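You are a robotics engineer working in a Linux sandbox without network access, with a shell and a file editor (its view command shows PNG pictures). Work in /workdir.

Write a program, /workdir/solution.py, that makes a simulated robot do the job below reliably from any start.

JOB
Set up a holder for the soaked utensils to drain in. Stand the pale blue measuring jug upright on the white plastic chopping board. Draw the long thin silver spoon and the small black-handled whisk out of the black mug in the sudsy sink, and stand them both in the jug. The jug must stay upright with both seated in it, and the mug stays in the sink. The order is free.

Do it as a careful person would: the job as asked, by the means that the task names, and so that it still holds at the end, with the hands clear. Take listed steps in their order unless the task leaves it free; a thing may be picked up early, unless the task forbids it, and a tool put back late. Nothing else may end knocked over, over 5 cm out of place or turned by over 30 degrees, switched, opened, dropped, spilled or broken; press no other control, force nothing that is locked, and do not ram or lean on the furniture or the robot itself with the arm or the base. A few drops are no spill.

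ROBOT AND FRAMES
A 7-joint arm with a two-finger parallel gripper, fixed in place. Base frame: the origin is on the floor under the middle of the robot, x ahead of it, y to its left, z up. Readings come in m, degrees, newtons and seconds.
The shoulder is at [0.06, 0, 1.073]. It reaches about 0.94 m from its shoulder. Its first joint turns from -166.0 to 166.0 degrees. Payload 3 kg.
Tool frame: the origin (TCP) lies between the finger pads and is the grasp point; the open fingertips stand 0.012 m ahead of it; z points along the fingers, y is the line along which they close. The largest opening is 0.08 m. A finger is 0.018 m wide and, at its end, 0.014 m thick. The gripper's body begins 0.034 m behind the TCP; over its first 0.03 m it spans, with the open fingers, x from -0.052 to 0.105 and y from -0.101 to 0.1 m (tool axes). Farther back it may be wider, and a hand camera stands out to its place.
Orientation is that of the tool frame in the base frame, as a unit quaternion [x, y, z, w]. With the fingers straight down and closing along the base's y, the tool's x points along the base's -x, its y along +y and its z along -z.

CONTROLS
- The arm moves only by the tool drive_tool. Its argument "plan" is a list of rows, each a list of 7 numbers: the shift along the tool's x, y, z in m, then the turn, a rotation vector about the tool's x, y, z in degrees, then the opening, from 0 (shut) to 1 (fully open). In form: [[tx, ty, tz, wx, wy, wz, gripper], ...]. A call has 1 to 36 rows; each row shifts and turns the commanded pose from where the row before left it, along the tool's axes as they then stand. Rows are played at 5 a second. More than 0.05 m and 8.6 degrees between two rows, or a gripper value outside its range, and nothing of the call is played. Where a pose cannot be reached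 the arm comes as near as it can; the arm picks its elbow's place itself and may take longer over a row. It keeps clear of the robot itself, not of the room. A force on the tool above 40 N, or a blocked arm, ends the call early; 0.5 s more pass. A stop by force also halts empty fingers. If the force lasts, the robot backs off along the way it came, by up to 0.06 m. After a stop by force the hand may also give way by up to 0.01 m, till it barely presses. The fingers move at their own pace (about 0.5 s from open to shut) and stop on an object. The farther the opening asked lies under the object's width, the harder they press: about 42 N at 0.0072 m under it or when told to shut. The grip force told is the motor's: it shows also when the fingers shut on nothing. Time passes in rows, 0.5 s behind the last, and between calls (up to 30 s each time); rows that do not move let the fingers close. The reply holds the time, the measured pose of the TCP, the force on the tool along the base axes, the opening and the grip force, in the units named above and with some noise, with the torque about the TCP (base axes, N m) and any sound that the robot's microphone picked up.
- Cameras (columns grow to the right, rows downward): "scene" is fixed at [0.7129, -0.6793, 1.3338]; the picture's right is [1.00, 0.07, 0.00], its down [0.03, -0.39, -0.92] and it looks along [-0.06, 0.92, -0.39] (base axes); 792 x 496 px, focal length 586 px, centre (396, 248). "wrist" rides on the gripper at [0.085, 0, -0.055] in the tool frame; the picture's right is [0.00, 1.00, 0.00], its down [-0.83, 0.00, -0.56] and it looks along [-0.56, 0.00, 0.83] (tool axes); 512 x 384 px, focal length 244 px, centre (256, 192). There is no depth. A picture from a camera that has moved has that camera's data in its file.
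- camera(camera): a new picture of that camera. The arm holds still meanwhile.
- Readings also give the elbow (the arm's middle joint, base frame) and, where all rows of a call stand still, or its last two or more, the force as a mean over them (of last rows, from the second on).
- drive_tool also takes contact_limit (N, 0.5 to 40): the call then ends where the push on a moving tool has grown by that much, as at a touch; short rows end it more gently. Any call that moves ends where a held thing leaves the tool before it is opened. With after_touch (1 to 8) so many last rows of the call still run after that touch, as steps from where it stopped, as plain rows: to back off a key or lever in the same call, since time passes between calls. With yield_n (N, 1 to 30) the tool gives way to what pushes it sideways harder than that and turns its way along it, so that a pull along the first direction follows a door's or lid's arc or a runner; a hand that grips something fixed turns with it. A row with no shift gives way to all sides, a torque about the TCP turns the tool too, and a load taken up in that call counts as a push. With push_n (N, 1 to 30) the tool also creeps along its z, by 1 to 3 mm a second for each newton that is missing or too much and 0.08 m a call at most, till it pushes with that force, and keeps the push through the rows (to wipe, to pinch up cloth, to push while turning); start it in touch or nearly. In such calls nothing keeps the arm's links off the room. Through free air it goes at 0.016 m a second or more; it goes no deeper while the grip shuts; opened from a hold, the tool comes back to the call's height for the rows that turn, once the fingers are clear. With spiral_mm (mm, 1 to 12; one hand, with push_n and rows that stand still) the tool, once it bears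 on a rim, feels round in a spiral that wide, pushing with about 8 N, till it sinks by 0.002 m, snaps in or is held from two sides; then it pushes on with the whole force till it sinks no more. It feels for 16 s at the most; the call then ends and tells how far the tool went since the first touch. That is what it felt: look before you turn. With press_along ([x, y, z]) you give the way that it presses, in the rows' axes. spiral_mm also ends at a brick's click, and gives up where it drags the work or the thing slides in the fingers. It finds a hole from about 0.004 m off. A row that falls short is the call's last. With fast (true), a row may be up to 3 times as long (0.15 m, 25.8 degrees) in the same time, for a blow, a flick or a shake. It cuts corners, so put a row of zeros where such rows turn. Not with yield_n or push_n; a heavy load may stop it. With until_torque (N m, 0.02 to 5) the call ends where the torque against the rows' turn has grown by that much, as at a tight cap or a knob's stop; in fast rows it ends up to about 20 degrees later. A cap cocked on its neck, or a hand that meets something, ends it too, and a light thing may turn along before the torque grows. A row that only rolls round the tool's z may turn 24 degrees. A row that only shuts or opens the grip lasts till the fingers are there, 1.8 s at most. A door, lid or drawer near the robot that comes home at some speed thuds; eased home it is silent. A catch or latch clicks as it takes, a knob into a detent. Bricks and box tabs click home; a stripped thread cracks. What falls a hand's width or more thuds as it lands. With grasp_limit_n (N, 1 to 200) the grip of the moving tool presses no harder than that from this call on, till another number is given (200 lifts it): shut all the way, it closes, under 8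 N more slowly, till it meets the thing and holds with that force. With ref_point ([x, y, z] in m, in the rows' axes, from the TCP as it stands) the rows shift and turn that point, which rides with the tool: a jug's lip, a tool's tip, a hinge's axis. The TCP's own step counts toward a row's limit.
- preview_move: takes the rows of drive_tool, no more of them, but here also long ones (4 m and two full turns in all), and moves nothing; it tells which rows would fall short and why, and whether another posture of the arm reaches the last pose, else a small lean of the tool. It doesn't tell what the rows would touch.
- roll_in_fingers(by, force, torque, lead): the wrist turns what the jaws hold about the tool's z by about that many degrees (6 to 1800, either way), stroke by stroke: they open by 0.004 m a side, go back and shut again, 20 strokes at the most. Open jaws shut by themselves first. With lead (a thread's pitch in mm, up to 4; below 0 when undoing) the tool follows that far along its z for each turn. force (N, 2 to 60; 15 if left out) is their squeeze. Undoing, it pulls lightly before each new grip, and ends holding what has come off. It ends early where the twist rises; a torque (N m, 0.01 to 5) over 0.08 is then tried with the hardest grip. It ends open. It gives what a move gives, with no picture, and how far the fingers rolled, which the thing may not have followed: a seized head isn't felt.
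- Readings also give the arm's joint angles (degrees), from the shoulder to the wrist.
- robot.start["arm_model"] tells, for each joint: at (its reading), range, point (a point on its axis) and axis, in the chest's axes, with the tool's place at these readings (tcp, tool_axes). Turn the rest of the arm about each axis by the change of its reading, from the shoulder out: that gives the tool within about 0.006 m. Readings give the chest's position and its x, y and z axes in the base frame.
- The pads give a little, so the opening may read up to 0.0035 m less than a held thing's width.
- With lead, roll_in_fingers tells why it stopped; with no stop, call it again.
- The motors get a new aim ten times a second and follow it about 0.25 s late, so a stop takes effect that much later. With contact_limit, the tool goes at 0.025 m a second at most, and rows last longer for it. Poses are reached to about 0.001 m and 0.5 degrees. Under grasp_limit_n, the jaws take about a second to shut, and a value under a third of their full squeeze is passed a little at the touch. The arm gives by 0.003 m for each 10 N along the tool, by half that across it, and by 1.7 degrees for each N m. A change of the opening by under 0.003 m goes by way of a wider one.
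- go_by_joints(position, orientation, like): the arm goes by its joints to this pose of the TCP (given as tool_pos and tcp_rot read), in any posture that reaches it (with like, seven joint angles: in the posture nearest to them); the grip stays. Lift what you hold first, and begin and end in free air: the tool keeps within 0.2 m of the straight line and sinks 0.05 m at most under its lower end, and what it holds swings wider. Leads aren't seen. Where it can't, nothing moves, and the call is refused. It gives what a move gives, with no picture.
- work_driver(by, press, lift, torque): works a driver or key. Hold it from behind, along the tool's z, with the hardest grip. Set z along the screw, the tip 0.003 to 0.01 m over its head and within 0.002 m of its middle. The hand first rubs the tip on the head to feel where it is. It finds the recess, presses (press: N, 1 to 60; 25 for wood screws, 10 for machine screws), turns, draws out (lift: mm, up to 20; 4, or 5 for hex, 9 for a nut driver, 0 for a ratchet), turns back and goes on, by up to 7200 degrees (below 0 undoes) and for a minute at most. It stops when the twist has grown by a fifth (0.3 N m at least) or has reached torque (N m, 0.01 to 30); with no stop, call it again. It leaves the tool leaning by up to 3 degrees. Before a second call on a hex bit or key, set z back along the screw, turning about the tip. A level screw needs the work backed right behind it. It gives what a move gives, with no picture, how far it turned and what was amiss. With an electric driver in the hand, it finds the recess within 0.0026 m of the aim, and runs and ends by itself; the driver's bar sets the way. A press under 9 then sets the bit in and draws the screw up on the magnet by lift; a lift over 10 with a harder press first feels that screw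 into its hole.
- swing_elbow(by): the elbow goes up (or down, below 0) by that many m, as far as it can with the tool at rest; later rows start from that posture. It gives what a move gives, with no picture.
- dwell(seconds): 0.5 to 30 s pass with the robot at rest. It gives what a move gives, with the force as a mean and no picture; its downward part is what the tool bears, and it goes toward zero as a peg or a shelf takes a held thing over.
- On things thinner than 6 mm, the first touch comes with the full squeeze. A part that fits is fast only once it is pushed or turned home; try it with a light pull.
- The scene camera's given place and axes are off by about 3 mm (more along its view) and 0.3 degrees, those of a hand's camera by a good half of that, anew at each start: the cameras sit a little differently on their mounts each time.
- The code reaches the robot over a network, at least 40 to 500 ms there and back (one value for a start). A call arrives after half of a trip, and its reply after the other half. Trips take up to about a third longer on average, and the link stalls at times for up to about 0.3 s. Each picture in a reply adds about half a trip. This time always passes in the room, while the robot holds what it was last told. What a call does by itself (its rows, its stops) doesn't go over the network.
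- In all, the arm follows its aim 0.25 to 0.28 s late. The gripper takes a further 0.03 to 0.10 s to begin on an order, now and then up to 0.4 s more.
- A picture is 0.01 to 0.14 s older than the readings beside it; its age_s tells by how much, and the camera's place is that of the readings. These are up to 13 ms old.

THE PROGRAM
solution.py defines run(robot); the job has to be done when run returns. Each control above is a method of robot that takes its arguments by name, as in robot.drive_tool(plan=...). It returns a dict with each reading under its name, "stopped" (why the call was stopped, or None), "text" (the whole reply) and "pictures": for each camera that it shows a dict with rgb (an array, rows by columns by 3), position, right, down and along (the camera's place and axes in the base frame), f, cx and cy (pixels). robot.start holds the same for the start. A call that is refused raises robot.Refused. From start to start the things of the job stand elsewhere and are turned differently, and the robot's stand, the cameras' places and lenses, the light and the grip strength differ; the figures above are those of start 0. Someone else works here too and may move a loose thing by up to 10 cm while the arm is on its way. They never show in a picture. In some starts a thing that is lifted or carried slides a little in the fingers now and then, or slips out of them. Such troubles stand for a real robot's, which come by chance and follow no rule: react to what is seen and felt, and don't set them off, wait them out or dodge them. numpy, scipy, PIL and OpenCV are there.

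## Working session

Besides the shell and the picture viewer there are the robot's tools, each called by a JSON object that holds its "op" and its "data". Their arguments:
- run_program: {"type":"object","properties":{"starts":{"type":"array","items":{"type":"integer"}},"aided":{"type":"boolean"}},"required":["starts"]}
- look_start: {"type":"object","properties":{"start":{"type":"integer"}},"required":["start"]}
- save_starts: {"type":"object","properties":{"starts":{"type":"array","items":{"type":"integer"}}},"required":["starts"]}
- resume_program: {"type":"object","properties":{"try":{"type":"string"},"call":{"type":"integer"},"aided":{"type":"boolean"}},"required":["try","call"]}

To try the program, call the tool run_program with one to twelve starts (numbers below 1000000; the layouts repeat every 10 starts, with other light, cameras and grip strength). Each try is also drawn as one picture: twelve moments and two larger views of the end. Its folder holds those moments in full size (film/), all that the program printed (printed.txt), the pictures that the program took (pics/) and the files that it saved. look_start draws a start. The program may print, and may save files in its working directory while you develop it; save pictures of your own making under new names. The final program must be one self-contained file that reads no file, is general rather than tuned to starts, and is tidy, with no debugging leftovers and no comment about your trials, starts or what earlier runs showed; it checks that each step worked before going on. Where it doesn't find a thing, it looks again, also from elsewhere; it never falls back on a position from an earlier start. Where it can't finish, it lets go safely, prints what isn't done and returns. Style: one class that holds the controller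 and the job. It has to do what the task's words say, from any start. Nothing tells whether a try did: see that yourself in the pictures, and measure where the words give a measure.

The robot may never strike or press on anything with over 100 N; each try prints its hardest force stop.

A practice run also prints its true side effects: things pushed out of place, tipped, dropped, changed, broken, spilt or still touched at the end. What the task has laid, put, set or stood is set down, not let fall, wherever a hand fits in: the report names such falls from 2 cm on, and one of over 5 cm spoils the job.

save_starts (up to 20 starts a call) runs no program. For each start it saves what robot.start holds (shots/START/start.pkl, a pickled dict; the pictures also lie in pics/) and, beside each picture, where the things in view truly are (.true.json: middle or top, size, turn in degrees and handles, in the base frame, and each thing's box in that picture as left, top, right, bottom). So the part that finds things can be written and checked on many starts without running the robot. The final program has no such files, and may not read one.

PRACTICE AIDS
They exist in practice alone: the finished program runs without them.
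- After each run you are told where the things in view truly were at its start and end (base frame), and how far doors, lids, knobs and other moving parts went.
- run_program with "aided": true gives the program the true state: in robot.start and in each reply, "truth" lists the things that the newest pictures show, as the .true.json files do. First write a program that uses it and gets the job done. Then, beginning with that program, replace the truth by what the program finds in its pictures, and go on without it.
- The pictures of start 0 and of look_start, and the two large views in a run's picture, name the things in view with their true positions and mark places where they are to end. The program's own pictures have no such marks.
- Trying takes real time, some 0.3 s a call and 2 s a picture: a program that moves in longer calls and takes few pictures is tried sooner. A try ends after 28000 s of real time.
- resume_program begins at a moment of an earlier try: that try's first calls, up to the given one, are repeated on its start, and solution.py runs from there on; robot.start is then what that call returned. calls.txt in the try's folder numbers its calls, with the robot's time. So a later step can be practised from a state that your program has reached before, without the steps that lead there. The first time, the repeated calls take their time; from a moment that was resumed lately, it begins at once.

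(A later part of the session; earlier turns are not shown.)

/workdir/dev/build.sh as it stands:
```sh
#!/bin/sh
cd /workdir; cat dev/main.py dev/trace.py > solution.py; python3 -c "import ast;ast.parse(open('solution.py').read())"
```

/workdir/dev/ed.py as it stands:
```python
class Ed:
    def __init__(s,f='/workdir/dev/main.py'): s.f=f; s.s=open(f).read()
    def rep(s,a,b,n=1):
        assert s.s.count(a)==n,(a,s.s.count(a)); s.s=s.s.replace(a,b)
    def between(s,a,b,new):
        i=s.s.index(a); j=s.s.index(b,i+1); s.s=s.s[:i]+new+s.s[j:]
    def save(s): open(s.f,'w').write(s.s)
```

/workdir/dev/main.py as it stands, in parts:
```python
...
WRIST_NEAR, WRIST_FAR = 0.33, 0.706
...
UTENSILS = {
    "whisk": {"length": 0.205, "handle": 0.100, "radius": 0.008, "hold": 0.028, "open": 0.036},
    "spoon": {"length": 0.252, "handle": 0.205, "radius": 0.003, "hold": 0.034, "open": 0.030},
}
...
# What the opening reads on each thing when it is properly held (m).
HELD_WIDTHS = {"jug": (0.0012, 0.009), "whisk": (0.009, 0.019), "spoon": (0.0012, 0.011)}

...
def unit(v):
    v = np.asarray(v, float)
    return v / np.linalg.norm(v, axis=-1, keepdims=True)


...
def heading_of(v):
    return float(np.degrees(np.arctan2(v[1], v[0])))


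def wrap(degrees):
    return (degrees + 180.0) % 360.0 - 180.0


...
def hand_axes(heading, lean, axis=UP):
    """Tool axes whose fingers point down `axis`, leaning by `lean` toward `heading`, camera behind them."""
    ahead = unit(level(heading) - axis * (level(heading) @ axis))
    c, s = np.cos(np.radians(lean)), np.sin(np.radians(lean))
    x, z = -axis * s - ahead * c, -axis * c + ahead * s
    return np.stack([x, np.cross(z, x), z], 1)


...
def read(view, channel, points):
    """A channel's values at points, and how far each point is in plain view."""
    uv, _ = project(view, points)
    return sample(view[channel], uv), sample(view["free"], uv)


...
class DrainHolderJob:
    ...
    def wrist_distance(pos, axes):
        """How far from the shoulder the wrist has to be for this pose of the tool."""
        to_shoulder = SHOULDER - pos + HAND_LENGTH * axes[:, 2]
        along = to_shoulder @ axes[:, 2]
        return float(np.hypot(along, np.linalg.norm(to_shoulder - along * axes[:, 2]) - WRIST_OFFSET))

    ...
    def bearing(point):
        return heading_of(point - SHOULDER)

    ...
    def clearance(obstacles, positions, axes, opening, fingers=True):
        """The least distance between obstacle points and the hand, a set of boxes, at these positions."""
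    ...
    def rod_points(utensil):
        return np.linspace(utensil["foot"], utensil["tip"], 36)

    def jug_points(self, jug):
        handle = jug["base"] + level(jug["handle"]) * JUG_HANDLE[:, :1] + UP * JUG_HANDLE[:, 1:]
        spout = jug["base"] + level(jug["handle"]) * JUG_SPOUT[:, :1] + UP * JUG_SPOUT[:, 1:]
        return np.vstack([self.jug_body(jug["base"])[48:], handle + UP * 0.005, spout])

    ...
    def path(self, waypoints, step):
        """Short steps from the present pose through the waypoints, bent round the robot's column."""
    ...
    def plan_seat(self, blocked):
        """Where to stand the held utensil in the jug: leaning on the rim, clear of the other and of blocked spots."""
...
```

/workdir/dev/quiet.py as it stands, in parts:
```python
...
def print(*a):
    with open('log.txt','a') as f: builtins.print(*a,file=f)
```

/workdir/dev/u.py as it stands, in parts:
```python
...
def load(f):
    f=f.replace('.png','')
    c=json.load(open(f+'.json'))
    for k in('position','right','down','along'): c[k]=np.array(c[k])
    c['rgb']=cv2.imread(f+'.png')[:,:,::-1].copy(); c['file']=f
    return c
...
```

{"op": "resume_program", "data": {"try": "028_start35", "call": 101}}

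```text
start 35: the program crashed; ended at 178 s after 3 calls; force stops 0; side effects: none; picture: runs/029_start35/film.png
truly, at the start (base frame, m): measuring jug middle [0.497, 0.507, 0.972], turned 94.0 degrees; plastic board middle [0.532, 0.231, 0.905], turned -97.0 degrees; long spoon middle [0.907, -0.096, 0.87], turned -158.0 degrees; small whisk middle [0.863, -0.128, 0.845], turned 84.0 degrees; sponge middle [0.73, 0.135, 0.916]; scouring pad middle [0.745, 0.255, 0.905]
truly, at the end (base frame, m): measuring jug middle [0.53, 0.247, 0.983], turned 67.0 degrees; plastic board middle [0.532, 0.231, 0.905], turned -97.0 degrees; long spoon middle [0.501, 0.271, 1.036], turned -45.0 degrees; small whisk middle [0.56, 0.223, 1.015], turned 164.0 degrees; scouring pad middle [0.745, 0.255, 0.905]; sponge middle [0.73, 0.135, 0.916]; side plate middle [0.755, 0.435, 0.91], turned -90.0 degrees; top kitchen drawer middle [0.622, 0.385, 0.777], slid to 0.0 (shut 0.0, open 0.475); dish brush middle [0.875, 0.3, 0.92], turned 82.0 degrees; mug middle [0.725, 0.63, 0.954], turned 110.0 degrees
truly, parts that move: top kitchen drawer slides from 0 (shut) to 475 (open) mm: 0 at the start, 0 to 0 on the way, 0 at the end; second kitchen drawer slides from 0 (shut) to 475 (open) mm: 0 at the start, 0 to 0 on the way, 0 at the end; hot tap turns from 0 (shut) to 80 (open) degrees: 0 at the start, 0 to 0 on the way, 0 at the end; tap spout turns from -50 (shut) to 50 (open) degrees: 50 at the start, 50 to 50 on the way, 50 at the end; cold tap turns from 0 (shut) to 80 (open) degrees: 0 at the start, 0 to 0 on the way, 0 at the end
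3.5
Traceback (most recent call last):
  File "solution.py", line 1095, in run
    job.release(goal, unit(UP - axes[:, 2]) * 0.06)
    ~~~~~~~~~~~^^^^^^^^^^^^^^^^^^^^^^^^^^^^^^^^^^^^
  File "solution.py", line 632, in release
    self.move((pos + away, axes), step=0.015)
    ~~~~~~~~~^^^^^^^^^^^^^^^^^^^^^^^^^^^^^^^^
  File "solution.py", line 550, in move
    raise Setback(f"the arm was stopped ({stopped})")
<run_path>.Setback: the arm was stopped (stopped in row 1: the arm was blocked (arm near the robot's body); the commanded pose is now the measured one)
```

{"op": "resume_program", "data": {"try": "028_start1199", "call": 103}}

```text
start 1199: the program ran to its end; ended at 183 s after 5 calls; force stops 0; side effects: none; picture: runs/030_start1199/film.png
truly, at the start (base frame, m): measuring jug middle [-0.002, 0.745, 0.972], turned 141.0 degrees; plastic board middle [0.174, 0.492, 0.905], turned -50.0 degrees; long spoon middle [0.674, 0.539, 0.87], turned -113.0 degrees; jug top [0.009, 0.736, 0.904], turned 141.0 degrees; small whisk middle [0.666, 0.484, 0.845], turned 129.0 degrees
truly, at the end (base frame, m): measuring jug middle [0.166, 0.504, 0.983], turned 124.0 degrees; plastic board middle [0.174, 0.492, 0.905], turned -50.0 degrees; long spoon middle [0.196, 0.522, 1.027], turned -133.0 degrees; small whisk middle [0.207, 0.512, 1.016], turned -151.0 degrees; scouring pad middle [0.311, 0.672, 0.905]; sponge middle [0.385, 0.576, 0.916]; side plate middle [0.191, 0.806, 0.91], turned -45.0 degrees
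truly, parts that move: top kitchen drawer slides from 0 (shut) to 475 (open) mm: 0 at the start, 0 to 0 on the way, 0 at the end; second kitchen drawer slides from 0 (shut) to 475 (open) mm: 0 at the start, 0 to 0 on the way, 0 at the end; hot tap turns from 0 (shut) to 80 (open) degrees: 0 at the start, 0 to 0 on the way, 0 at the end; spray bottle trigger turns from 0 (shut) to 20 (open) degrees: -0 at the start, -0 to -0 on the way, -0 at the end
0.8999999999999773
```

{"op": "resume_program", "data": {"try": "028_start58", "call": 96}}

```text
start 58: the program ran to its end; ended at 210 s after 5 calls; force stops 0; side effects: long spoon is still touched; picture: runs/031_start58/film.png
truly, at the start (base frame, m): measuring jug middle [0.816, 0.079, 0.972], turned 61.0 degrees; plastic board middle [0.581, -0.146, 0.905], turned 38.0 degrees; long spoon middle [0.609, -0.674, 0.87], turned 157.0 degrees; small whisk middle [0.555, -0.666, 0.845], turned 39.0 degrees; scouring pad middle [0.742, -0.311, 0.905]
truly, at the end (base frame, m): measuring jug middle [0.591, -0.136, 0.983], turned 41.0 degrees; plastic board middle [0.581, -0.146, 0.905], turned 38.0 degrees; long spoon middle [0.581, -0.102, 1.037], turned -107.0 degrees; small whisk middle [0.602, -0.178, 1.016], turned 116.0 degrees; scouring pad middle [0.742, -0.311, 0.905]; sponge middle [0.647, -0.385, 0.916]; side plate middle [0.877, -0.191, 0.91], turned -135.0 degrees
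truly, parts that move: top kitchen drawer slides from 0 (shut) to 475 (open) mm: 0 at the start, 0 to 0 on the way, 0 at the end; second kitchen drawer slides from 0 (shut) to 475 (open) mm: 0 at the start, 0 to 0 on the way, 0 at the end; hot tap turns from 0 (shut) to 80 (open) degrees: 0 at the start, 0 to 0 on the way, 0 at the end
3.8000000000000114
```

{"op": "resume_program", "data": {"try": "028_start52", "call": 82}}

```text
start 52: the program ran to its end; ended at 147 s after 5 calls; force stops 0; side effects: none; picture: runs/032_start52/film.png
truly, at the start (base frame, m): measuring jug middle [0.495, 0.605, 0.972], turned -21.0 degrees; plastic board middle [0.499, 0.216, 0.905], turned 180.0 degrees; long spoon middle [0.907, -0.096, 0.87], turned -158.0 degrees; jug top [0.481, 0.61, 0.904], turned -21.0 degrees; small whisk middle [0.863, -0.128, 0.845], turned 84.0 degrees; sponge middle [0.73, 0.135, 0.916]; scouring pad middle [0.745, 0.255, 0.905]
truly, at the end (base frame, m): measuring jug middle [0.511, 0.206, 0.983], turned -51.0 degrees; plastic board middle [0.499, 0.216, 0.905], turned 180.0 degrees; long spoon middle [0.907, -0.096, 0.87], turned -158.0 degrees; small whisk middle [0.489, 0.219, 1.003], turned 13.0 degrees; sponge middle [0.73, 0.135, 0.916]; scouring pad middle [0.745, 0.255, 0.905]; side plate middle [0.755, 0.435, 0.91], turned -90.0 degrees; top kitchen drawer middle [0.622, 0.385, 0.777], slid to 0.0 (shut 0.0, open 0.475); dish brush middle [0.875, 0.3, 0.92], turned 82.0 degrees
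truly, parts that move: top kitchen drawer slides from 0 (shut) to 475 (open) mm: 0 at the start, 0 to 0 on the way, 0 at the end; second kitchen drawer slides from 0 (shut) to 475 (open) mm: 0 at the start, 0 to 0 on the way, 0 at the end; hot tap turns from 0 (shut) to 80 (open) degrees: 0 at the start, 0 to 0 on the way, 0 at the end; tap spout turns from -50 (shut) to 50 (open) degrees: 50 at the start, 50 to 50 on the way, 50 at the end; cold tap turns from 0 (shut) to 80 (open) degrees: 0 at the start, 0 to 0 on the way, 0 at the end
2.8000000000000114
```

```bash
cd /workdir; tail -n 6 runs/03[01]*/calls.txt | cut -c1-200; cat > dev/summ4.py <<'E'
import sys,re,glob,numpy as np,os
for d in sorted(sum((glob.glob('/workdir/runs/'+p+'*') for p in sys.argv[1:]),[])):
    if not os.path.exists(d+'/log.txt'): continue
    L=open(d+'/log.txt').read().split('\n'); ang=None
    for i,l in enumerate(L):
        if 'measure_held' in l: ang=l.split()[2]
        if 'blocked' in l: print(d[14:],'BLOCKED',l[:230])
        if l.startswith('  seat') and 'None' in l:
            q=eval(re.search(r'q (\[.*?\])',L[i-2]).group(1))
            if abs(q[2])>30 or q[5]<8 or abs(q[4])>100: print(d[14:],ang,q, re.search(r'q (\[.*?\])',L[i-1]).group(1))
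E
python3 dev/summ4.py 009 011 016 028
```

```text
==> runs/030_start1199/calls.txt <==
103 176.8 s drive_tool
104 177.7 s drive_tool
105 179.1 s drive_tool
106 180.7 s drive_tool
107 183.3 s dwell
108 183.3 s camera

==> runs/031_start58/calls.txt <==
96 199.1 s drive_tool
97 202.9 s drive_tool
98 204.4 s drive_tool
99 206.3 s drive_tool
100 209.1 s dwell
101 209.4 s camera
009_start10 (55 [-3, -26, 37, 153, -12, 2, 17] [9, -34, 28, 151, -8, 13, 12]
009_start12 (55 [-1, -25, 34, 151, -3, 6, 9] [6, -32, 28, 149, 0, 16, 6]
009_start13 (38.25 [16, -13, 39, 137, -12, 15, 14] [24, -21, 33, 136, -3, 24, 7]
009_start15 (59.5 [-32, -38, 64, 151, -7, -8, 35] [-16, -41, 50, 152, -6, 2, 32]
009_start16 (40 [-6, -47, 50, 148, -16, 52, 79] [-1, -47, 46, 142, -17, 61, 78]
009_start17 (73.5 [-88, -76, 79, 152, 19, 15, 49] [-82, -79, 72, 150, 17, 24, 46]
009_start18 (68 [-84, -62, 75, 152, -11, -8, 66] [-72, -62, 65, 154, -12, 1, 62]
009_start2 (61.75 [-24, -46, 63, 148, -48, 27, 98] [-13, -47, 56, 146, -42, 36, 90]
009_start6 (40 [-8, -46, 46, 152, 1, 34, 36] [-5, -50, 42, 147, 2, 44, 34]
011_start19 (40 [53, -30, 34, 153, 10, 12, -1] [57, -38, 29, 151, 12, 22, -2]
011_start40 (61 [2, -25, 36, 144, -78, 28, 101] [10, -32, 32, 146, -63, 31, 88]
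011_start42 (58 [2, -25, 30, 151, -11, 3, 15] [11, -32, 23, 149, -7, 13, 11]
011_start44 (34.5 [25, -11, 42, 134, -8, 16, 11] [32, -19, 36, 133, 1, 24, 4]
011_start45 (57.5 [-16, -25, 48, 152, -7, -7, 13] [0, -31, 35, 152, -4, 3, 10]
011_start47 (75 [-65, -36, 65, 145, -63, 59, 118] [-58, -39, 62, 142, -56, 64, 111]
011_start48 (71.44 [58, -26, -52, 146, -118, 70, 118] [56, -34, -42, 148, -112, 76, 111]
011_start49 (50.75 [49, -23, 34, 151, -3, 0, 8] [59, -31, 26, 150, 1, 10, 5]
011_start50 (59.75 [-5, -29, 56, 143, -62, 59, 119] [2, -34, 54, 141, -54, 64, 111]
016_start30 60 [64, -22, -33, 148, 49, -4, -47] [40, -28, -14, 149, 38, 7, -35]
016_start34 33 [28, -6, 40, 128, -18, 22, 18] [32, -13, 37, 126, -6, 30, 10]
028_start35 65.4 [-34, -49, 62, 147, -60, 3, 98] [-15, -45, 50, 148, -55, 15, 88]
028_start49 43.5 [56, -26, 28, 152, -9, 7, 14] [64, -34, 21, 151, -5, 17, 10]
028_start55 65.5 [-40, -40, 70, 151, -6, -15, 37] [-24, -42, 56, 152, -6, -5, 34]
028_start57 70 [106, 60, -110, 149, -34, 40, 100] [113, 61, -114, 146, -30, 49, 93]
028_start58 74.25 [-88, -42, 83, 149, 20, -20, 16] [-73, -47, 71, 151, 21, -11, 13]
```

View /workdir/runs/031_start58/film.png

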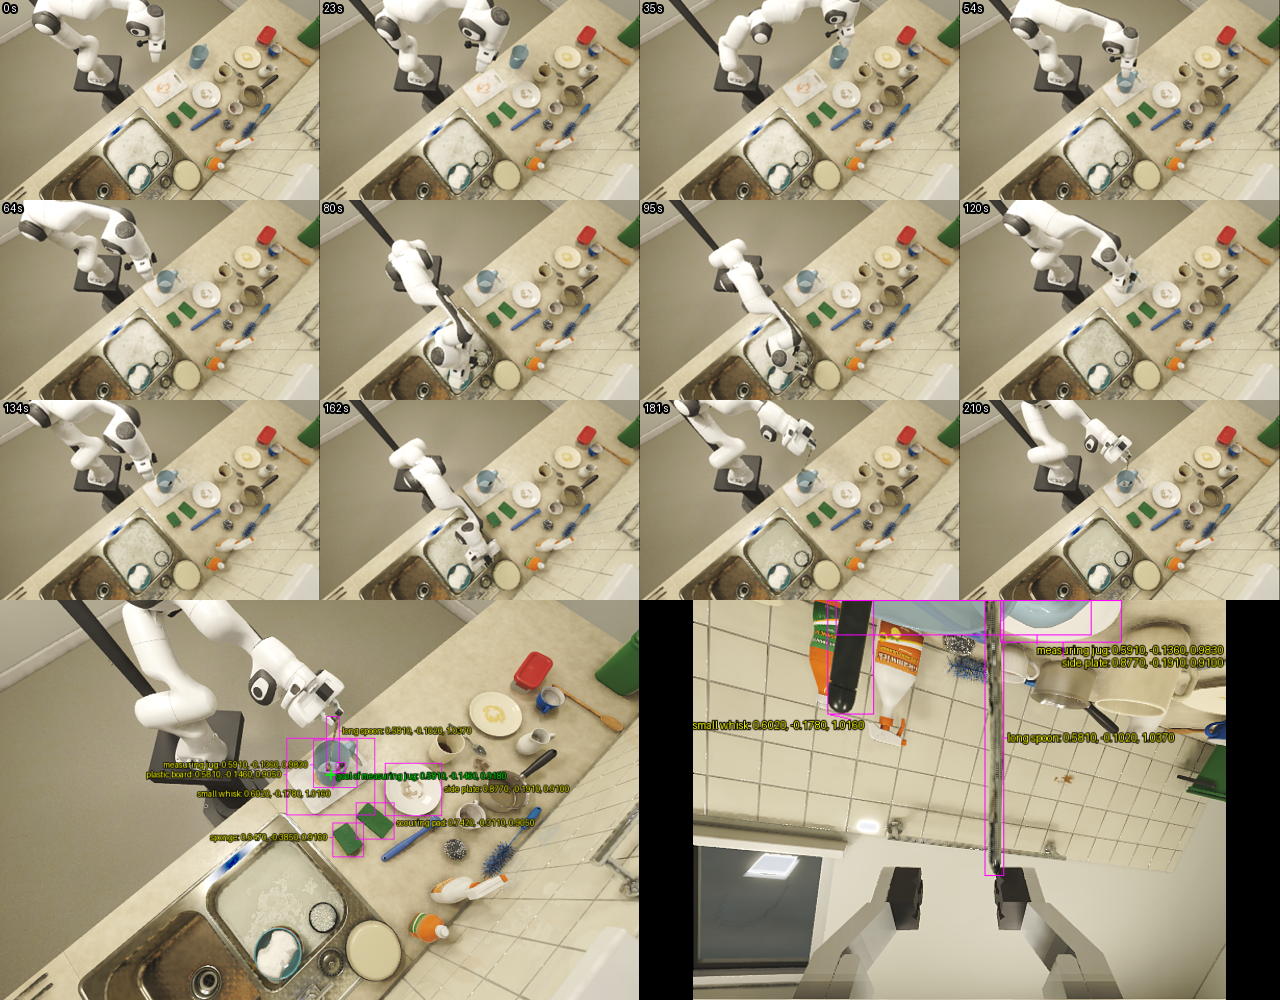

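```bash
cd /workdir/dev; cat > t15.py <<'E'
import pickle,sys,numpy as np,importlib
from scipy.optimize import least_squares
M=importlib.import_module(sys.argv[1] if len(sys.argv)>1 else 'main')
from scipy.spatial.transform import Rotation as R
m=pickle.load(open('/workdir/shots/39/start.pkl','rb'))['arm_model']
def fk(q):
    P=np.array(m['point']+[m['tcp']],float); A=np.array(m['axis'],float); T=np.array(m['tool_axes']).T
    for i in range(7):
        r=R.from_rotvec(A[i]*np.radians(q[i]-m['at'][i])).as_matrix()
        P[i+1:]=(P[i+1:]-P[i])@r.T+P[i]; A[i+1:]=A[i+1:]@r.T; T=r@T
    return P[7]+[0,0,1.073],T
def ik(pos,axes):
    b=M.DrainHolderJob.bearing(pos); q=np.array([b,-15,100,0,80,0.]); p0,T0=fk(np.insert(q,2,0))
    spin=R.from_matrix(T0.T@axes).as_rotvec()
    for t in (0.33,0.66,1):
        p=p0+t*(pos-p0); T=T0@R.from_rotvec(t*spin).as_matrix()
        def f(x):
            a,B=fk(np.insert(x,2,0)); return np.r_[(a-p)*3,R.from_matrix(B.T@T).as_rotvec()]
        q=least_squares(f,q,xtol=1e-4).x
    return np.insert(q,2,0).round().astype(int)
boards=[(0.5,0.235),(0.416,0.314),(0.43,0.44),(0.343,0.552),(0.435,0.178),(0.476,-0.199),(0.174,0.492)]
for b in boards:
    for wa,sa in ((30,42),(30,60),(42,73)):
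        j=M.DrainHolderJob.__new__(M.DrainHolderJob); j.in_jug={}
        j.jug={'base':np.array([*b,0.911]),'handle':j.bearing(np.array([*b,0]))+70}
        out=f'r{np.hypot(b[0]-.06,b[1]):.2f} {wa} {sa}: '
        for name,a in (('whisk',wa),('spoon',sa)):
            s=M.UTENSILS[name]; j.held={'name':name,'angle':a,'reach':s['length']-s['hold']}
            pos,axes,foot=j.plan_seat([]); ax=M.unit(pos-foot); br=j.bearing(pos)
            room=min([j.clearance(j.jug_points(j.jug),[pos],axes,s['open'])]+[j.clearance(j.rod_points(o),[pos],axes,s['open'])-0.009 for o in j.in_jug.values()])
            out+=f"way{M.wrap(M.heading_of(ax)-br):4.0f} ln{np.degrees(np.arccos(ax[2])):3.0f} sw{M.wrap(M.heading_of(axes[:,2])-br):4.0f} rm{room*1000:3.0f} d{j.wrist_distance(pos,axes):.2f} {ik(pos,axes)[3:].tolist()} | "
            h=M.unit(ax*[1,1,0]); ax=M.unit(h*0.25+M.UP)
            j.in_jug[name]={'foot':foot,'axis':ax,'tip':foot+ax*s['length']}
        print(out)
E
python3 t15.py
```

```text
r0.50 30 42: way -41 ln 12 sw  23 rm 15 d0.42 [136, 17, 36, -15] | way  83 ln  9 sw -16 rm 58 d0.34 [149, -37, 16, 34] | 
r0.50 30 60: way -41 ln 12 sw  23 rm 15 d0.42 [136, 17, 36, -15] | way  98 ln  9 sw -53 rm 60 d0.34 [144, -81, 61, 114] | 
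r0.50 42 73: way -41 ln 12 sw  -2 rm 15 d0.38 [144, -3, 18, 16] | way  83 ln  9 sw -53 rm 37 d0.34 [144, -93, 69, 121] | 
r0.47 30 42: way -41 ln 12 sw  24 rm 15 d0.39 [141, 17, 36, -16] | way  83 ln  9 sw -44 rm 58 d0.34 [146, -58, 43, 80] | 
r0.47 30 60: way -41 ln 12 sw  24 rm 15 d0.39 [141, 17, 36, -16] | way  83 ln  9 sw -55 rm 55 d0.34 [145, -79, 62, 111] | 
r0.47 42 73: way -41 ln 12 sw  16 rm 15 d0.35 [148, 27, 19, -24] | way  98 ln  9 sw -67 rm 47 d0.35 [142, -82, 87, 128] | 
r0.57 30 42: way -42 ln 12 sw  23 rm 15 d0.49 [122, 16, 37, -14] | way  99 ln  9 sw -14 rm 58 d0.39 [140, -42, 12, 37] | 
r0.57 30 60: way -42 ln 12 sw  23 rm 15 d0.49 [122, 16, 37, -14] | way  99 ln  9 sw -10 rm 40 d0.35 [144, 49, -28, -44] | 
r0.57 42 73: way -42 ln 12 sw  -3 rm 15 d0.45 [130, -4, 19, 17] | way  99 ln  9 sw  -8 rm 21 d0.34 [150, 21, -47, -20] | 
r0.62 30 42: way -42 ln 12 sw  23 rm 15 d0.53 [112, 15, 39, -13] | way 100 ln  9 sw -14 rm 58 d0.43 [132, -41, 12, 36] | 
r0.62 30 60: way -42 ln 12 sw  23 rm 15 d0.53 [112, 15, 39, -13] | way 100 ln  9 sw -10 rm 40 d0.39 [136, 49, -26, -45] | 
r0.62 42 73: way -42 ln 12 sw  15 rm 15 d0.49 [121, 24, 21, -20] | way 100 ln  9 sw  -7 rm 21 d0.39 [141, 20, -44, -20] | 
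r0.42 30 42: way -41 ln 12 sw  24 rm 15 d0.34 [150, 17, 37, -16] | way  97 ln  9 sw -70 rm 59 d0.34 [146, -54, 73, 109] | 
r0.42 30 60: way -41 ln 12 sw  24 rm 15 d0.34 [150, 17, 37, -16] | way  82 ln  9 sw -70 rm 60 d0.33 [146, -69, 82, 118] | 
r0.42 42 73: way -41 ln 12 sw  62 rm 15 d0.35 [145, 52, 56, -88] | way  52 ln 14 sw -70 rm 41 d0.33 [145, -77, 90, 118] | 
r0.46 30 42: way -41 ln 12 sw  24 rm 15 d0.38 [143, 17, 36, -16] | way  83 ln  9 sw -44 rm 58 d0.33 [148, -57, 44, 80] | 
r0.46 30 60: way -41 ln 12 sw  24 rm 15 d0.38 [143, 17, 36, -16] | way  98 ln  9 sw -68 rm 61 d0.35 [143, -71, 79, 120] | 
r0.46 42 73: way -41 ln 12 sw  -2 rm 15 d0.34 [151, -3, 18, 15] | way  98 ln  9 sw -67 rm 47 d0.34 [144, -81, 88, 128] | 
r0.51 30 42: way -41 ln 12 sw  23 rm 15 d0.42 [135, 17, 36, -15] | way  83 ln  9 sw -16 rm 58 d0.34 [148, -37, 16, 34] | 
r0.51 30 60: way -41 ln 12 sw  23 rm 15 d0.42 [135, 17, 36, -15] | way  99 ln  9 sw -53 rm 60 d0.34 [143, -82, 61, 114] | 
r0.51 42 73: way -41 ln 12 sw  16 rm 15 d0.38 [143, 27, 19, -24] | way  83 ln  9 sw -53 rm 37 d0.34 [143, -93, 69, 121] | 
```

```bash
cd /workdir/dev; cp main.py main_v3.py; cat > e3.py <<'E'
from ed import Ed
e=Ed()
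e.rep("2e-4 * abs(way + 45)","2e-4 * abs(way - 60)")
e.rep('''                for swing in range(-60, 61, 15):
                    axes = hand_axes(self.bearing(rim) + swing, self.held["angle"], axis)
''','''                for swing in range(-30, 76, 15):
                    axes = hand_axes(self.bearing(rim) + swing, self.held["angle"], axis)
''')
e.rep('''                    options.append((merit + 2 * min(room, 0.015) - 4e-5 * abs(swing), pos, axes, foot))
''','''                    ease = min(self.wrist_distance(pos, axes), WRIST_EASY)
                    options.append((merit + 2 * min(room, 0.018) + 0.15 * ease - 4e-5 * abs(swing), pos, axes, foot))
''')
e.rep("WRIST_NEAR, WRIST_FAR = 0.33, 0.706","WRIST_NEAR, WRIST_EASY, WRIST_FAR = 0.33, 0.42, 0.706")
e.save()
E
python3 e3.py; python3 t15.py
```

```text
r0.50 30 42: way  55 ln 12 sw  55 rm 19 d0.45 [129, 20, 52, -71] | way -83 ln  9 sw  70 rm 59 d0.42 [131, 55, 69, -104] | 
r0.50 30 60: way  55 ln 12 sw  55 rm 19 d0.45 [129, 20, 52, -71] | way -98 ln  9 sw  82 rm 57 d0.43 [128, 65, 90, -126] | 
r0.50 42 73: way  55 ln 16 sw  55 rm 15 d0.43 [132, 30, 49, -79] | way -98 ln  9 sw  82 rm 40 d0.42 [129, 73, 98, -131] | 
r0.47 30 42: way  55 ln 12 sw  55 rm 19 d0.43 [134, 20, 52, -71] | way -69 ln  9 sw  72 rm 58 d0.42 [131, 53, 70, -102] | 
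r0.47 30 60: way  55 ln 12 sw  55 rm 19 d0.43 [134, 20, 52, -71] | way -83 ln  9 sw  83 rm 56 d0.43 [128, 64, 91, -124] | 
r0.47 42 73: way  57 ln 12 sw  77 rm 16 d0.45 [127, 35, 63, -97] | way -53 ln 14 sw  83 rm 37 d0.43 [127, 73, 100, -121] | 
r0.57 30 42: way  56 ln 12 sw  56 rm 19 d0.52 [114, 20, 54, -70] | way -70 ln  9 sw  16 rm 55 d0.43 [133, 32, 18, -28] | 
r0.57 30 60: way  56 ln 12 sw  56 rm 19 d0.52 [114, 20, 54, -70] | way -84 ln  9 sw  53 rm 51 d0.42 [129, 81, 58, -110] | 
r0.57 42 73: way  56 ln  7 sw -11 rm 18 d0.42 [134, -28, 12, 26] | way -69 ln 14 sw  53 rm 23 d0.42 [128, 96, 67, -115] | 
r0.62 30 42: way  56 ln 12 sw  56 rm 19 d0.56 [104, 19, 56, -69] | way-100 ln  9 sw  14 rm 58 d0.43 [132, 41, 12, -36] | 
r0.62 30 60: way  56 ln 12 sw  56 rm 19 d0.56 [104, 19, 56, -69] | way -70 ln  9 sw  10 rm 23 d0.43 [121, 97, 3, -89] | 
r0.62 42 73: way  57 ln  7 sw -11 rm 18 d0.46 [126, -26, 14, 23] | way -70 ln 14 sw  39 rm 20 d0.44 [124, 107, 48, -114] | 
r0.42 30 42: way  55 ln 12 sw  79 rm 17 d0.40 [139, 22, 62, -86] | way -68 ln  9 sw  86 rm 59 d0.41 [133, 48, 84, -115] | 
r0.42 30 60: way  55 ln 12 sw  79 rm 17 d0.40 [139, 22, 62, -86] | way -38 ln 14 sw  87 rm 53 d0.42 [131, 59, 94, -115] | 
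r0.42 42 73: way  57 ln 12 sw  77 rm 16 d0.40 [138, 35, 63, -98] | way -38 ln 14 sw  84 rm 35 d0.40 [133, 69, 100, -120] | 
r0.46 30 42: way  55 ln 12 sw  55 rm 19 d0.42 [136, 20, 52, -71] | way -83 ln  9 sw  84 rm 59 d0.43 [129, 50, 82, -116] | 
r0.46 30 60: way  55 ln 12 sw  55 rm 19 d0.42 [136, 20, 52, -71] | way -83 ln  9 sw  83 rm 56 d0.42 [131, 63, 91, -124] | 
r0.46 42 73: way  57 ln 12 sw  77 rm 16 d0.44 [130, 35, 63, -98] | way -53 ln 14 sw  84 rm 37 d0.42 [129, 72, 100, -122] | 
r0.51 30 42: way  56 ln 12 sw  56 rm 19 d0.45 [128, 20, 52, -71] | way -83 ln  9 sw  70 rm 59 d0.43 [130, 55, 69, -104] | 
r0.51 30 60: way  56 ln 12 sw  56 rm 19 d0.45 [128, 20, 52, -71] | way -69 ln  9 sw  69 rm 47 d0.42 [130, 71, 75, -114] | 
r0.51 42 73: way  55 ln 16 sw  55 rm 15 d0.44 [131, 30, 49, -79] | way -99 ln  9 sw  81 rm 40 d0.43 [128, 73, 98, -130] | 
```

```bash
cd /workdir/dev; sed -i 's/"spoon": (0.0012, 0.011)/"spoon": (0.0012, 0.012)/' main.py; ./build.sh
```

```text
(no output)
```

{"op": "run_program", "data": {"starts": [60,61,62,63,74,65,66,67,68,99,76,77]}}

```text
start 60: the program ran to its end; ended at 252 s after 114 calls; force stops 0; side effects: none; picture: runs/033_start60/film.png
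truly, at the start (base frame, m): measuring jug middle [0.519, 0.529, 0.972], turned 37.0 degrees; plastic board middle [0.5, 0.235, 0.905], turned 103.0 degrees; long spoon middle [0.907, -0.096, 0.87], turned -158.0 degrees; jug top [0.507, 0.52, 0.904], turned 37.0 degrees; small whisk middle [0.863, -0.129, 0.845], turned 84.0 degrees; sponge middle [0.73, 0.135, 0.916]
truly, at the end (base frame, m): measuring jug middle [0.511, 0.245, 0.983], turned 17.0 degrees; plastic board middle [0.5, 0.235, 0.905], turned 103.0 degrees; long spoon middle [0.535, 0.206, 1.04], turned 142.0 degrees; small whisk middle [0.498, 0.284, 1.017], turned -94.0 degrees
truly, parts that move: hot tap turns from 0 (shut) to 80 (open) degrees: 0 at the start, 0 to 0 on the way, 0 at the end; tap spout turns from -50 (shut) to 50 (open) degrees: 50 at the start, 50 to 50 on the way, 50 at the end; cold tap turns from 0 (shut) to 80 (open) degrees: 0 at the start, 0 to 0 on the way, 0 at the end
Done: the jug stands on the board with the whisk and the spoon in it.

start 61: the program ran to its end; ended at 235 s after 130 calls; force stops 0; side effects: none; picture: runs/033_start61/film.png
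truly, at the start (base frame, m): measuring jug middle [0.41, 0.748, 0.972], turned 121.0 degrees; plastic board middle [0.416, 0.314, 0.905], turned 88.0 degrees; long spoon middle [0.857, -0.096, 0.87], turned -158.0 degrees; jug top [0.418, 0.735, 0.904], turned 121.0 degrees; small whisk middle [0.813, -0.128, 0.845], turned 84.0 degrees
truly, at the end (base frame, m): measuring jug middle [0.414, 0.329, 0.983], turned 96.0 degrees; plastic board middle [0.416, 0.314, 0.905], turned 88.0 degrees; long spoon middle [0.42, 0.353, 1.028], turned -80.0 degrees; jug top [0.415, 0.315, 0.915], turned 96.0 degrees; small whisk middle [0.409, 0.351, 1.015], turned -77.0 degrees
truly, parts that move: top kitchen drawer slides from 0 (shut) to 475 (open) mm: 0 at the start, 0 to 0 on the way, 0 at the end; hot tap turns from 0 (shut) to 80 (open) degrees: 0 at the start, 0 to 0 on the way, 0 at the end; tap spout turns from -50 (shut) to 50 (open) degrees: 50 at the start, 50 to 50 on the way, 50 at the end; cold tap turns from 0 (shut) to 80 (open) degrees: 0 at the start, 0 to 0 on the way, 0 at the end; spray bottle trigger turns from 0 (shut) to 20 (open) degrees: -0 at the start, -0 to -0 on the way, -0 at the end
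Looking again, as the jug seems to have been moved.
Looking again, as the jug seems to have been moved.
Done: the jug stands on the board with the whisk and the spoon in it.

start 62: the program ran to its end; ended at 266 s after 148 calls; force stops 0; side effects: none; picture: runs/033_start62/film.png
truly, at the start (base frame, m): measuring jug middle [0.495, 0.605, 0.972], turned -21.0 degrees; plastic board middle [0.499, 0.216, 0.905], turned 180.0 degrees; long spoon middle [0.907, -0.096, 0.87], turned -158.0 degrees; small whisk middle [0.863, -0.128, 0.845], turned 84.0 degrees
truly, at the end (base frame, m): measuring jug middle [0.506, 0.203, 0.983], turned -47.0 degrees; plastic board middle [0.499, 0.216, 0.905], turned 180.0 degrees; long spoon middle [0.547, 0.215, 1.037], turned -158.0 degrees; small whisk middle [0.487, 0.244, 1.004], turned -23.0 degrees
truly, parts that move: top kitchen drawer slides from 0 (shut) to 475 (open) mm: 0 at the start, 0 to 0 on the way, 0 at the end; second kitchen drawer slides from 0 (shut) to 475 (open) mm: 0 at the start, 0 to 0 on the way, 0 at the end; hot tap turns from 0 (shut) to 80 (open) degrees: 0 at the start, 0 to 0 on the way, 0 at the end; tap spout turns from -50 (shut) to 50 (open) degrees: 50 at the start, 50 to 50 on the way, 50 at the end; cold tap turns from 0 (shut) to 80 (open) degrees: 0 at the start, 0 to 0 on the way, 0 at the end; spray bottle trigger turns from 0 (shut) to 20 (open) degrees: -0 at the start, -0 to -0 on the way, -0 at the end
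Looking again, as the whisk has slipped out of the fingers.
Done: the jug stands on the board with the whisk and the spoon in it.

start 63: the program ran to its end; ended at 188 s after 112 calls; force stops 0; side effects: none; picture: runs/033_start63/film.png
truly, at the start (base frame, m): measuring jug middle [0.392, 0.8, 0.972], turned 142.0 degrees; plastic board middle [0.43, 0.44, 0.905], turned -90.0 degrees; long spoon middle [0.807, 0.154, 0.87], turned -158.0 degrees; small whisk middle [0.763, 0.121, 0.845], turned 84.0 degrees; sponge middle [0.63, 0.385, 0.916]
truly, at the end (base frame, m): measuring jug middle [0.424, 0.454, 0.983], turned 124.0 degrees; plastic board middle [0.43, 0.44, 0.905], turned -90.0 degrees; long spoon middle [0.464, 0.406, 1.023], turned 95.0 degrees; small whisk middle [0.421, 0.48, 1.016], turned -68.0 degrees; sponge middle [0.63, 0.385, 0.916]
truly, parts that move: top kitchen drawer slides from 0 (shut) to 475 (open) mm: 0 at the start, 0 to 0 on the way, 0 at the end; hot tap turns from 0 (shut) to 80 (open) degrees: 0 at the start, 0 to 0 on the way, 0 at the end; tap spout turns from -50 (shut) to 50 (open) degrees: 50 at the start, 50 to 50 on the way, 50 at the end; cold tap turns from 0 (shut) to 80 (open) degrees: 0 at the start, 0 to 0 on the way, 0 at the end; spray bottle trigger turns from 0 (shut) to 20 (open) degrees: -0 at the start, -0 to -0 on the way, -0 at the end
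Done: the jug stands on the board with the whisk and the spoon in it.

start 74: the program ran to its end; ended at 188 s after 112 calls; force stops 0; side effects: none; picture: runs/033_start74/film.png
truly, at the start (base frame, m): measuring jug middle [0.341, 0.752, 0.972], turned -2.0 degrees; plastic board middle [0.343, 0.552, 0.905], turned -177.0 degrees; long spoon middle [0.757, 0.204, 0.87], turned -158.0 degrees; small whisk middle [0.713, 0.171, 0.845], turned 84.0 degrees; tap spout middle [0.79, -0.137, 1.127], turned to 50.0 degrees (shut -50.0, open 50.0); bowl middle [0.691, 0.035, 0.882], turned -90.0 degrees
truly, at the end (base frame, m): measuring jug middle [0.352, 0.556, 0.983], turned -16.0 degrees; plastic board middle [0.343, 0.552, 0.905], turned -177.0 degrees; long spoon middle [0.367, 0.518, 1.039], turned 119.0 degrees; small whisk middle [0.319, 0.592, 1.018], turned 115.0 degrees
truly, parts that move: tap spout turns from -50 (shut) to 50 (open) degrees: 50 at the start, 50 to 50 on the way, 50 at the end; top kitchen drawer slides from 0 (shut) to 475 (open) mm: 0 at the start, 0 to 0 on the way, 0 at the end; second kitchen drawer slides from 0 (shut) to 475 (open) mm: 0 at the start, 0 to 0 on the way, 0 at the end; hot tap turns from 0 (shut) to 80 (open) degrees: 0 at the start, 0 to 0 on the way, 0 at the end; cold tap turns from 0 (shut) to 80 (open) degrees: 0 at the start, 0 to 0 on the way, 0 at the end; spray bottle trigger turns from 0 (shut) to 20 (open) degrees: -0 at the start, -0 to -0 on the way, -0 at the end
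Done: the jug stands on the board with the whisk and the spoon in it.

start 65: the program ran to its end; ended at 243 s after 133 calls; force stops 0; side effects: none; picture: runs/033_start65/film.png
truly, at the start (base frame, m): measuring jug middle [0.497, 0.506, 0.972], turned 94.0 degrees; plastic board middle [0.532, 0.231, 0.905], turned -97.0 degrees; long spoon middle [0.907, -0.096, 0.87], turned -158.0 degrees; small whisk middle [0.863, -0.129, 0.845], turned 84.0 degrees
truly, at the end (base frame, m): measuring jug middle [0.536, 0.243, 0.983], turned 61.0 degrees; plastic board middle [0.532, 0.231, 0.905], turned -97.0 degrees; long spoon middle [0.526, 0.188, 1.03], turned 84.0 degrees; small whisk middle [0.533, 0.273, 1.017], turned -109.0 degrees; sponge middle [0.73, 0.135, 0.916]
truly, parts that move: top kitchen drawer slides from 0 (shut) to 475 (open) mm: 0 at the start, 0 to 0 on the way, 0 at the end; second kitchen drawer slides from 0 (shut) to 475 (open) mm: 0 at the start, 0 to 0 on the way, 0 at the end; hot tap turns from 0 (shut) to 80 (open) degrees: 0 at the start, 0 to 0 on the way, 0 at the end; tap spout turns from -50 (shut) to 50 (open) degrees: 50 at the start, 50 to 50 on the way, 50 at the end; cold tap turns from 0 (shut) to 80 (open) degrees: 0 at the start, 0 to 0 on the way, 0 at the end; spray bottle trigger turns from 0 (shut) to 20 (open) degrees: -0 at the start, -0 to -0 on the way, -0 at the end
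Looking again, as the jug seems to have been moved.
Done: the jug stands on the board with the whisk and the spoon in it.

start 66: the program ran to its end; ended at 203 s after 108 calls; force stops 0; side effects: none; picture: runs/033_start66/film.png
truly, at the start (base frame, m): measuring jug middle [0.408, 0.574, 0.972], turned -94.0 degrees; plastic board middle [0.435, 0.178, 0.905], turned 93.0 degrees; long spoon middle [0.857, -0.146, 0.87], turned -158.0 degrees; small whisk middle [0.813, -0.179, 0.845], turned 84.0 degrees; sponge middle [0.68, 0.085, 0.916]; scouring pad middle [0.695, 0.205, 0.905]
truly, at the end (base frame, m): measuring jug middle [0.423, 0.167, 0.983], turned -125.0 degrees; plastic board middle [0.435, 0.178, 0.905], turned 93.0 degrees; long spoon middle [0.466, 0.143, 1.041], turned 133.0 degrees; small whisk middle [0.435, 0.216, 1.015], turned -96.0 degrees
truly, parts that move: top kitchen drawer slides from 0 (shut) to 475 (open) mm: 0 at the start, 0 to 0 on the way, 0 at the end; hot tap turns from 0 (shut) to 80 (open) degrees: 0 at the start, 0 to 0 on the way, 0 at the end; tap spout turns from -50 (shut) to 50 (open) degrees: 50 at the start, 50 to 50 on the way, 50 at the end; cold tap turns from 0 (shut) to 80 (open) degrees: 0 at the start, 0 to 0 on the way, 0 at the end; spray bottle trigger turns from 0 (shut) to 20 (open) degrees: -0 at the start, -0 to -0 on the way, -0 at the end
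Done: the jug stands on the board with the whisk and the spoon in it.

start 67: the program ran to its end; ended at 209 s after 109 calls; force stops 0; side effects: none; picture: runs/033_start67/film.png
truly, at the start (base frame, m): measuring jug middle [0.782, 0.035, 0.972], turned 154.0 degrees; plastic board middle [0.476, -0.199, 0.905], turned -124.0 degrees; long spoon middle [0.538, -0.745, 0.87], turned 157.0 degrees; small whisk middle [0.484, -0.736, 0.845], turned 39.0 degrees
truly, at the end (base frame, m): measuring jug middle [0.466, -0.185, 0.983], turned 122.0 degrees; plastic board middle [0.476, -0.199, 0.905], turned -124.0 degrees; long spoon middle [0.492, -0.244, 1.033], turned 129.0 degrees; small whisk middle [0.485, -0.21, 1.0], turned 118.0 degrees
truly, parts that move: hot tap turns from 0 (shut) to 80 (open) degrees: 0 at the start, 0 to 0 on the way, 0 at the end; tap spout turns from -50 (shut) to 50 (open) degrees: 50 at the start, 50 to 50 on the way, 50 at the end; cold tap turns from 0 (shut) to 80 (open) degrees: 0 at the start, 0 to 0 on the way, 0 at the end
Done: the jug stands on the board with the whisk and the spoon in it.

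start 68: the program ran to its end; ended at 242 s after 135 calls; force stops 0; side effects: none; picture: runs/033_start68/film.png
truly, at the start (base frame, m): measuring jug middle [0.816, 0.079, 0.972], turned 61.0 degrees; plastic board middle [0.581, -0.146, 0.905], turned 38.0 degrees; long spoon middle [0.609, -0.674, 0.87], turned 157.0 degrees; small whisk middle [0.555, -0.666, 0.845], turned 39.0 degrees
truly, at the end (base frame, m): measuring jug middle [0.594, -0.138, 0.983], turned 41.0 degrees; plastic board middle [0.581, -0.146, 0.905], turned 38.0 degrees; long spoon middle [0.622, -0.132, 1.03], turned -118.0 degrees; small whisk middle [0.587, -0.134, 1.003], turned -139.0 degrees
truly, parts that move: top kitchen drawer slides from 0 (shut) to 475 (open) mm: 0 at the start, 0 to 0 on the way, 0 at the end; hot tap turns from 0 (shut) to 80 (open) degrees: 0 at the start, 0 to 0 on the way, 0 at the end; tap spout turns from -50 (shut) to 50 (open) degrees: 50 at the start, 50 to 50 on the way, 50 at the end; cold tap turns from 0 (shut) to 80 (open) degrees: 0 at the start, 0 to 0 on the way, 0 at the end
Looking again, as the jug seems to have been moved.
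Done: the jug stands on the board with the whisk and the spoon in it.

start 99: the program ran to its end; ended at 200 s after 114 calls; force stops 0; side effects: none; picture: runs/033_start99/film.png
truly, at the start (base frame, m): measuring jug middle [-0.002, 0.745, 0.972], turned 141.0 degrees; plastic board middle [0.174, 0.492, 0.905], turned -50.0 degrees; long spoon middle [0.674, 0.538, 0.87], turned -113.0 degrees; jug top [0.009, 0.736, 0.904], turned 141.0 degrees; small whisk middle [0.666, 0.484, 0.845], turned 129.0 degrees
truly, at the end (base frame, m): measuring jug middle [0.166, 0.508, 0.983], turned 127.0 degrees; plastic board middle [0.174, 0.492, 0.905], turned -50.0 degrees; long spoon middle [0.157, 0.518, 1.022], turned -29.0 degrees; jug top [0.175, 0.496, 0.915], turned 127.0 degrees; small whisk middle [0.188, 0.485, 1.0], turned 122.0 degrees
truly, parts that move: hot tap turns from 0 (shut) to 80 (open) degrees: 0 at the start, 0 to 0 on the way, 0 at the end; tap spout turns from -50 (shut) to 50 (open) degrees: 50 at the start, 50 to 50 on the way, 50 at the end; cold tap turns from 0 (shut) to 80 (open) degrees: 0 at the start, 0 to 0 on the way, 0 at the end
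Done: the jug stands on the board with the whisk and the spoon in it.

start 76: the program ran to its end; ended at 229 s after 109 calls; force stops 0; side effects: none; picture: runs/033_start76/film.png
truly, at the start (base frame, m): measuring jug middle [0.408, 0.574, 0.972], turned -94.0 degrees; plastic board middle [0.435, 0.178, 0.905], turned 93.0 degrees; long spoon middle [0.857, -0.146, 0.87], turned -158.0 degrees; small whisk middle [0.813, -0.178, 0.845], turned 84.0 degrees; sponge middle [0.68, 0.085, 0.916]
truly, at the end (base frame, m): measuring jug middle [0.428, 0.168, 0.983], turned -129.0 degrees; plastic board middle [0.435, 0.178, 0.905], turned 93.0 degrees; long spoon middle [0.472, 0.145, 1.041], turned 125.0 degrees; small whisk middle [0.441, 0.219, 1.016], turned -95.0 degrees
truly, parts that move: top kitchen drawer slides from 0 (shut) to 475 (open) mm: 0 at the start, 0 to 0 on the way, 0 at the end; hot tap turns from 0 (shut) to 80 (open) degrees: 0 at the start, 0 to 0 on the way, 0 at the end; tap spout turns from -50 (shut) to 50 (open) degrees: 50 at the start, 50 to 50 on the way, 50 at the end; cold tap turns from 0 (shut) to 80 (open) degrees: 0 at the start, 0 to 0 on the way, 0 at the end; spray bottle trigger turns from 0 (shut) to 20 (open) degrees: -0 at the start, -0 to -0 on the way, -0 at the end
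Done: the jug stands on the board with the whisk and the spoon in it.

start 77: the program ran to its end; ended at 225 s after 111 calls; force stops 0; side effects: none; picture: runs/033_start77/film.png
truly, at the start (base frame, m): measuring jug middle [0.782, 0.035, 0.972], turned 154.0 degrees; plastic board middle [0.476, -0.199, 0.905], turned -124.0 degrees; long spoon middle [0.538, -0.745, 0.87], turned 157.0 degrees; jug top [0.795, 0.028, 0.904], turned 154.0 degrees; small whisk middle [0.484, -0.736, 0.845], turned 39.0 degrees
truly, at the end (base frame, m): measuring jug middle [0.468, -0.187, 0.983], turned 126.0 degrees; plastic board middle [0.476, -0.199, 0.905], turned -124.0 degrees; long spoon middle [0.473, -0.246, 1.039], turned 72.0 degrees; jug top [0.476, -0.199, 0.915], turned 126.0 degrees; small whisk middle [0.511, -0.181, 1.016], turned -151.0 degrees
truly, parts that move: top kitchen drawer slides from 0 (shut) to 475 (open) mm: 0 at the start, 0 to 0 on the way, 0 at the end; hot tap turns from 0 (shut) to 80 (open) degrees: 0 at the start, 0 to 0 on the way, 0 at the end; tap spout turns from -50 (shut) to 50 (open) degrees: 50 at the start, 50 to 50 on the way, 50 at the end; cold tap turns from 0 (shut) to 80 (open) degrees: 0 at the start, 0 to 0 on the way, 0 at the end; spray bottle trigger turns from 0 (shut) to 20 (open) degrees: -0 at the start, -0 to -0 on the way, -0 at the end
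Done: the jug stands on the board with the whisk and the spoon in it.
```

```bash
cd /workdir/dev; python3 summ2.py 033; python3 summ3.py 033; echo; python3 summ4.py 033
```

```text
033_start60
m30 dz=5c m61.25 m42.75 m57.62 m54.15 m55.7 dz=2c 
033_start61
!jug seems to have been moved') !jug seems to have been moved') m30 dz=-1c m40 dz=0c 
033_start62
!whisk has slipped out of the finge ff0.20 m45 dz=-6c m54.75 dz=-1c 
033_start63
m28.75 dz=-2c m38.75 m38.25 dz=3c 
033_start65
!jug seems to have been moved') m30 dz=-1c m71 m70.75 dz=-8c 
033_start66
m30 dz=-3c m35 dz=-0c 
033_start67
m50 dz=7c m76.5 dz=-3c 
033_start68
!jug seems to have been moved') m17.25 m17.25 dz=-17c m49.5 m72 m72 dz=3c 
033_start74
m40 m26.5 m38.75 m38.75 dz=0c m31.75 dz=2c 
033_start76
m35 dz=-2c m40 dz=2c 
033_start77
m40 dz=-1c m70 dz=6c 
033_start99
m30 dz=-2c m45 dz=1c 
s 03376 9>10 dev2 ft2 s0.54 h-154 | s 03366 9>11 dev4 ft10 s0.56 h-155 | s 03377 9>15 dev6 ft8 s0.50 h-151 | s 03368 9>21 dev25 ft20 s0.47 h-108 | s 03363 9>29 dev25 ft46 s0.32 h-101 | s 03360 14>14 dev3 ft8 s0.61 h-140 | s 03374 14>17 dev3 ft1 s0.40 h-135 | s 03362 14>24 dev10 ft24 s0.70 h-70 | s 03365 14>26 dev12 ft28 s0.33 h165 | s 03367 14>26 dev18 ft15 s0.47 h-136 | s 03361 14>22 dev23 ft22 s0.34 h-78 | s 03399 14>34 dev36 ft26 s0.75 h-21 | w 03399 12>11 dev1 ft8 s0.98 h1 | w 03377 12>11 dev1 ft7 s0.98 h-21 | w 03376 12>11 dev1 ft9 s0.98 h-22 | w 03363 12>12 dev1 ft6 s0.98 h-0 | w 03365 12>12 dev1 ft7 s0.98 h-0 | w 03366 12>13 dev2 ft4 s0.99 h-24 | w 03361 12>14 dev3 ft6 s0.98 h0 | w 03360 12>7 dev5 ft24 s0.98 h0 | w 03374 12>1 dev12 ft39 s0.97 h-0 | w 03368 12>30 dev18 ft47 s0.97 h44 | w 03367 12>34 dev31 ft65 s0.84 h-55 | w 03362 12>37 dev46 ft93 s0.56 h-20 | 
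033_start60 55.7 [-46, -10, 47, 129, 72, 82, -111] [-47, -11, 42, 124, 69, 90, -108]
033_start62 54.75 [-29, -12, 40, 129, 66, 62, -89] [-30, -15, 35, 124, 62, 69, -85]
033_start65 70.75 [-68, 4, 63, 129, 73, 96, -135] [-71, 1, 59, 125, 72, 104, -132]
033_start67 76.5 [-141, 69, 97, 136, 20, 55, -89] [-143, 69, 100, 130, 20, 63, -84]
033_start68 72 [-113, 76, 97, 127, -9, 34, -62] [-117, 75, 102, 124, -7, 41, -60]
033_start77 40 [-65, -14, 33, 131, 40, 66, -100] [-65, -16, 29, 125, 39, 74, -97]
033_start77 70 [-139, 75, 100, 135, 5, 53, -80] [-140, 75, 104, 129, 6, 61, -77]
```

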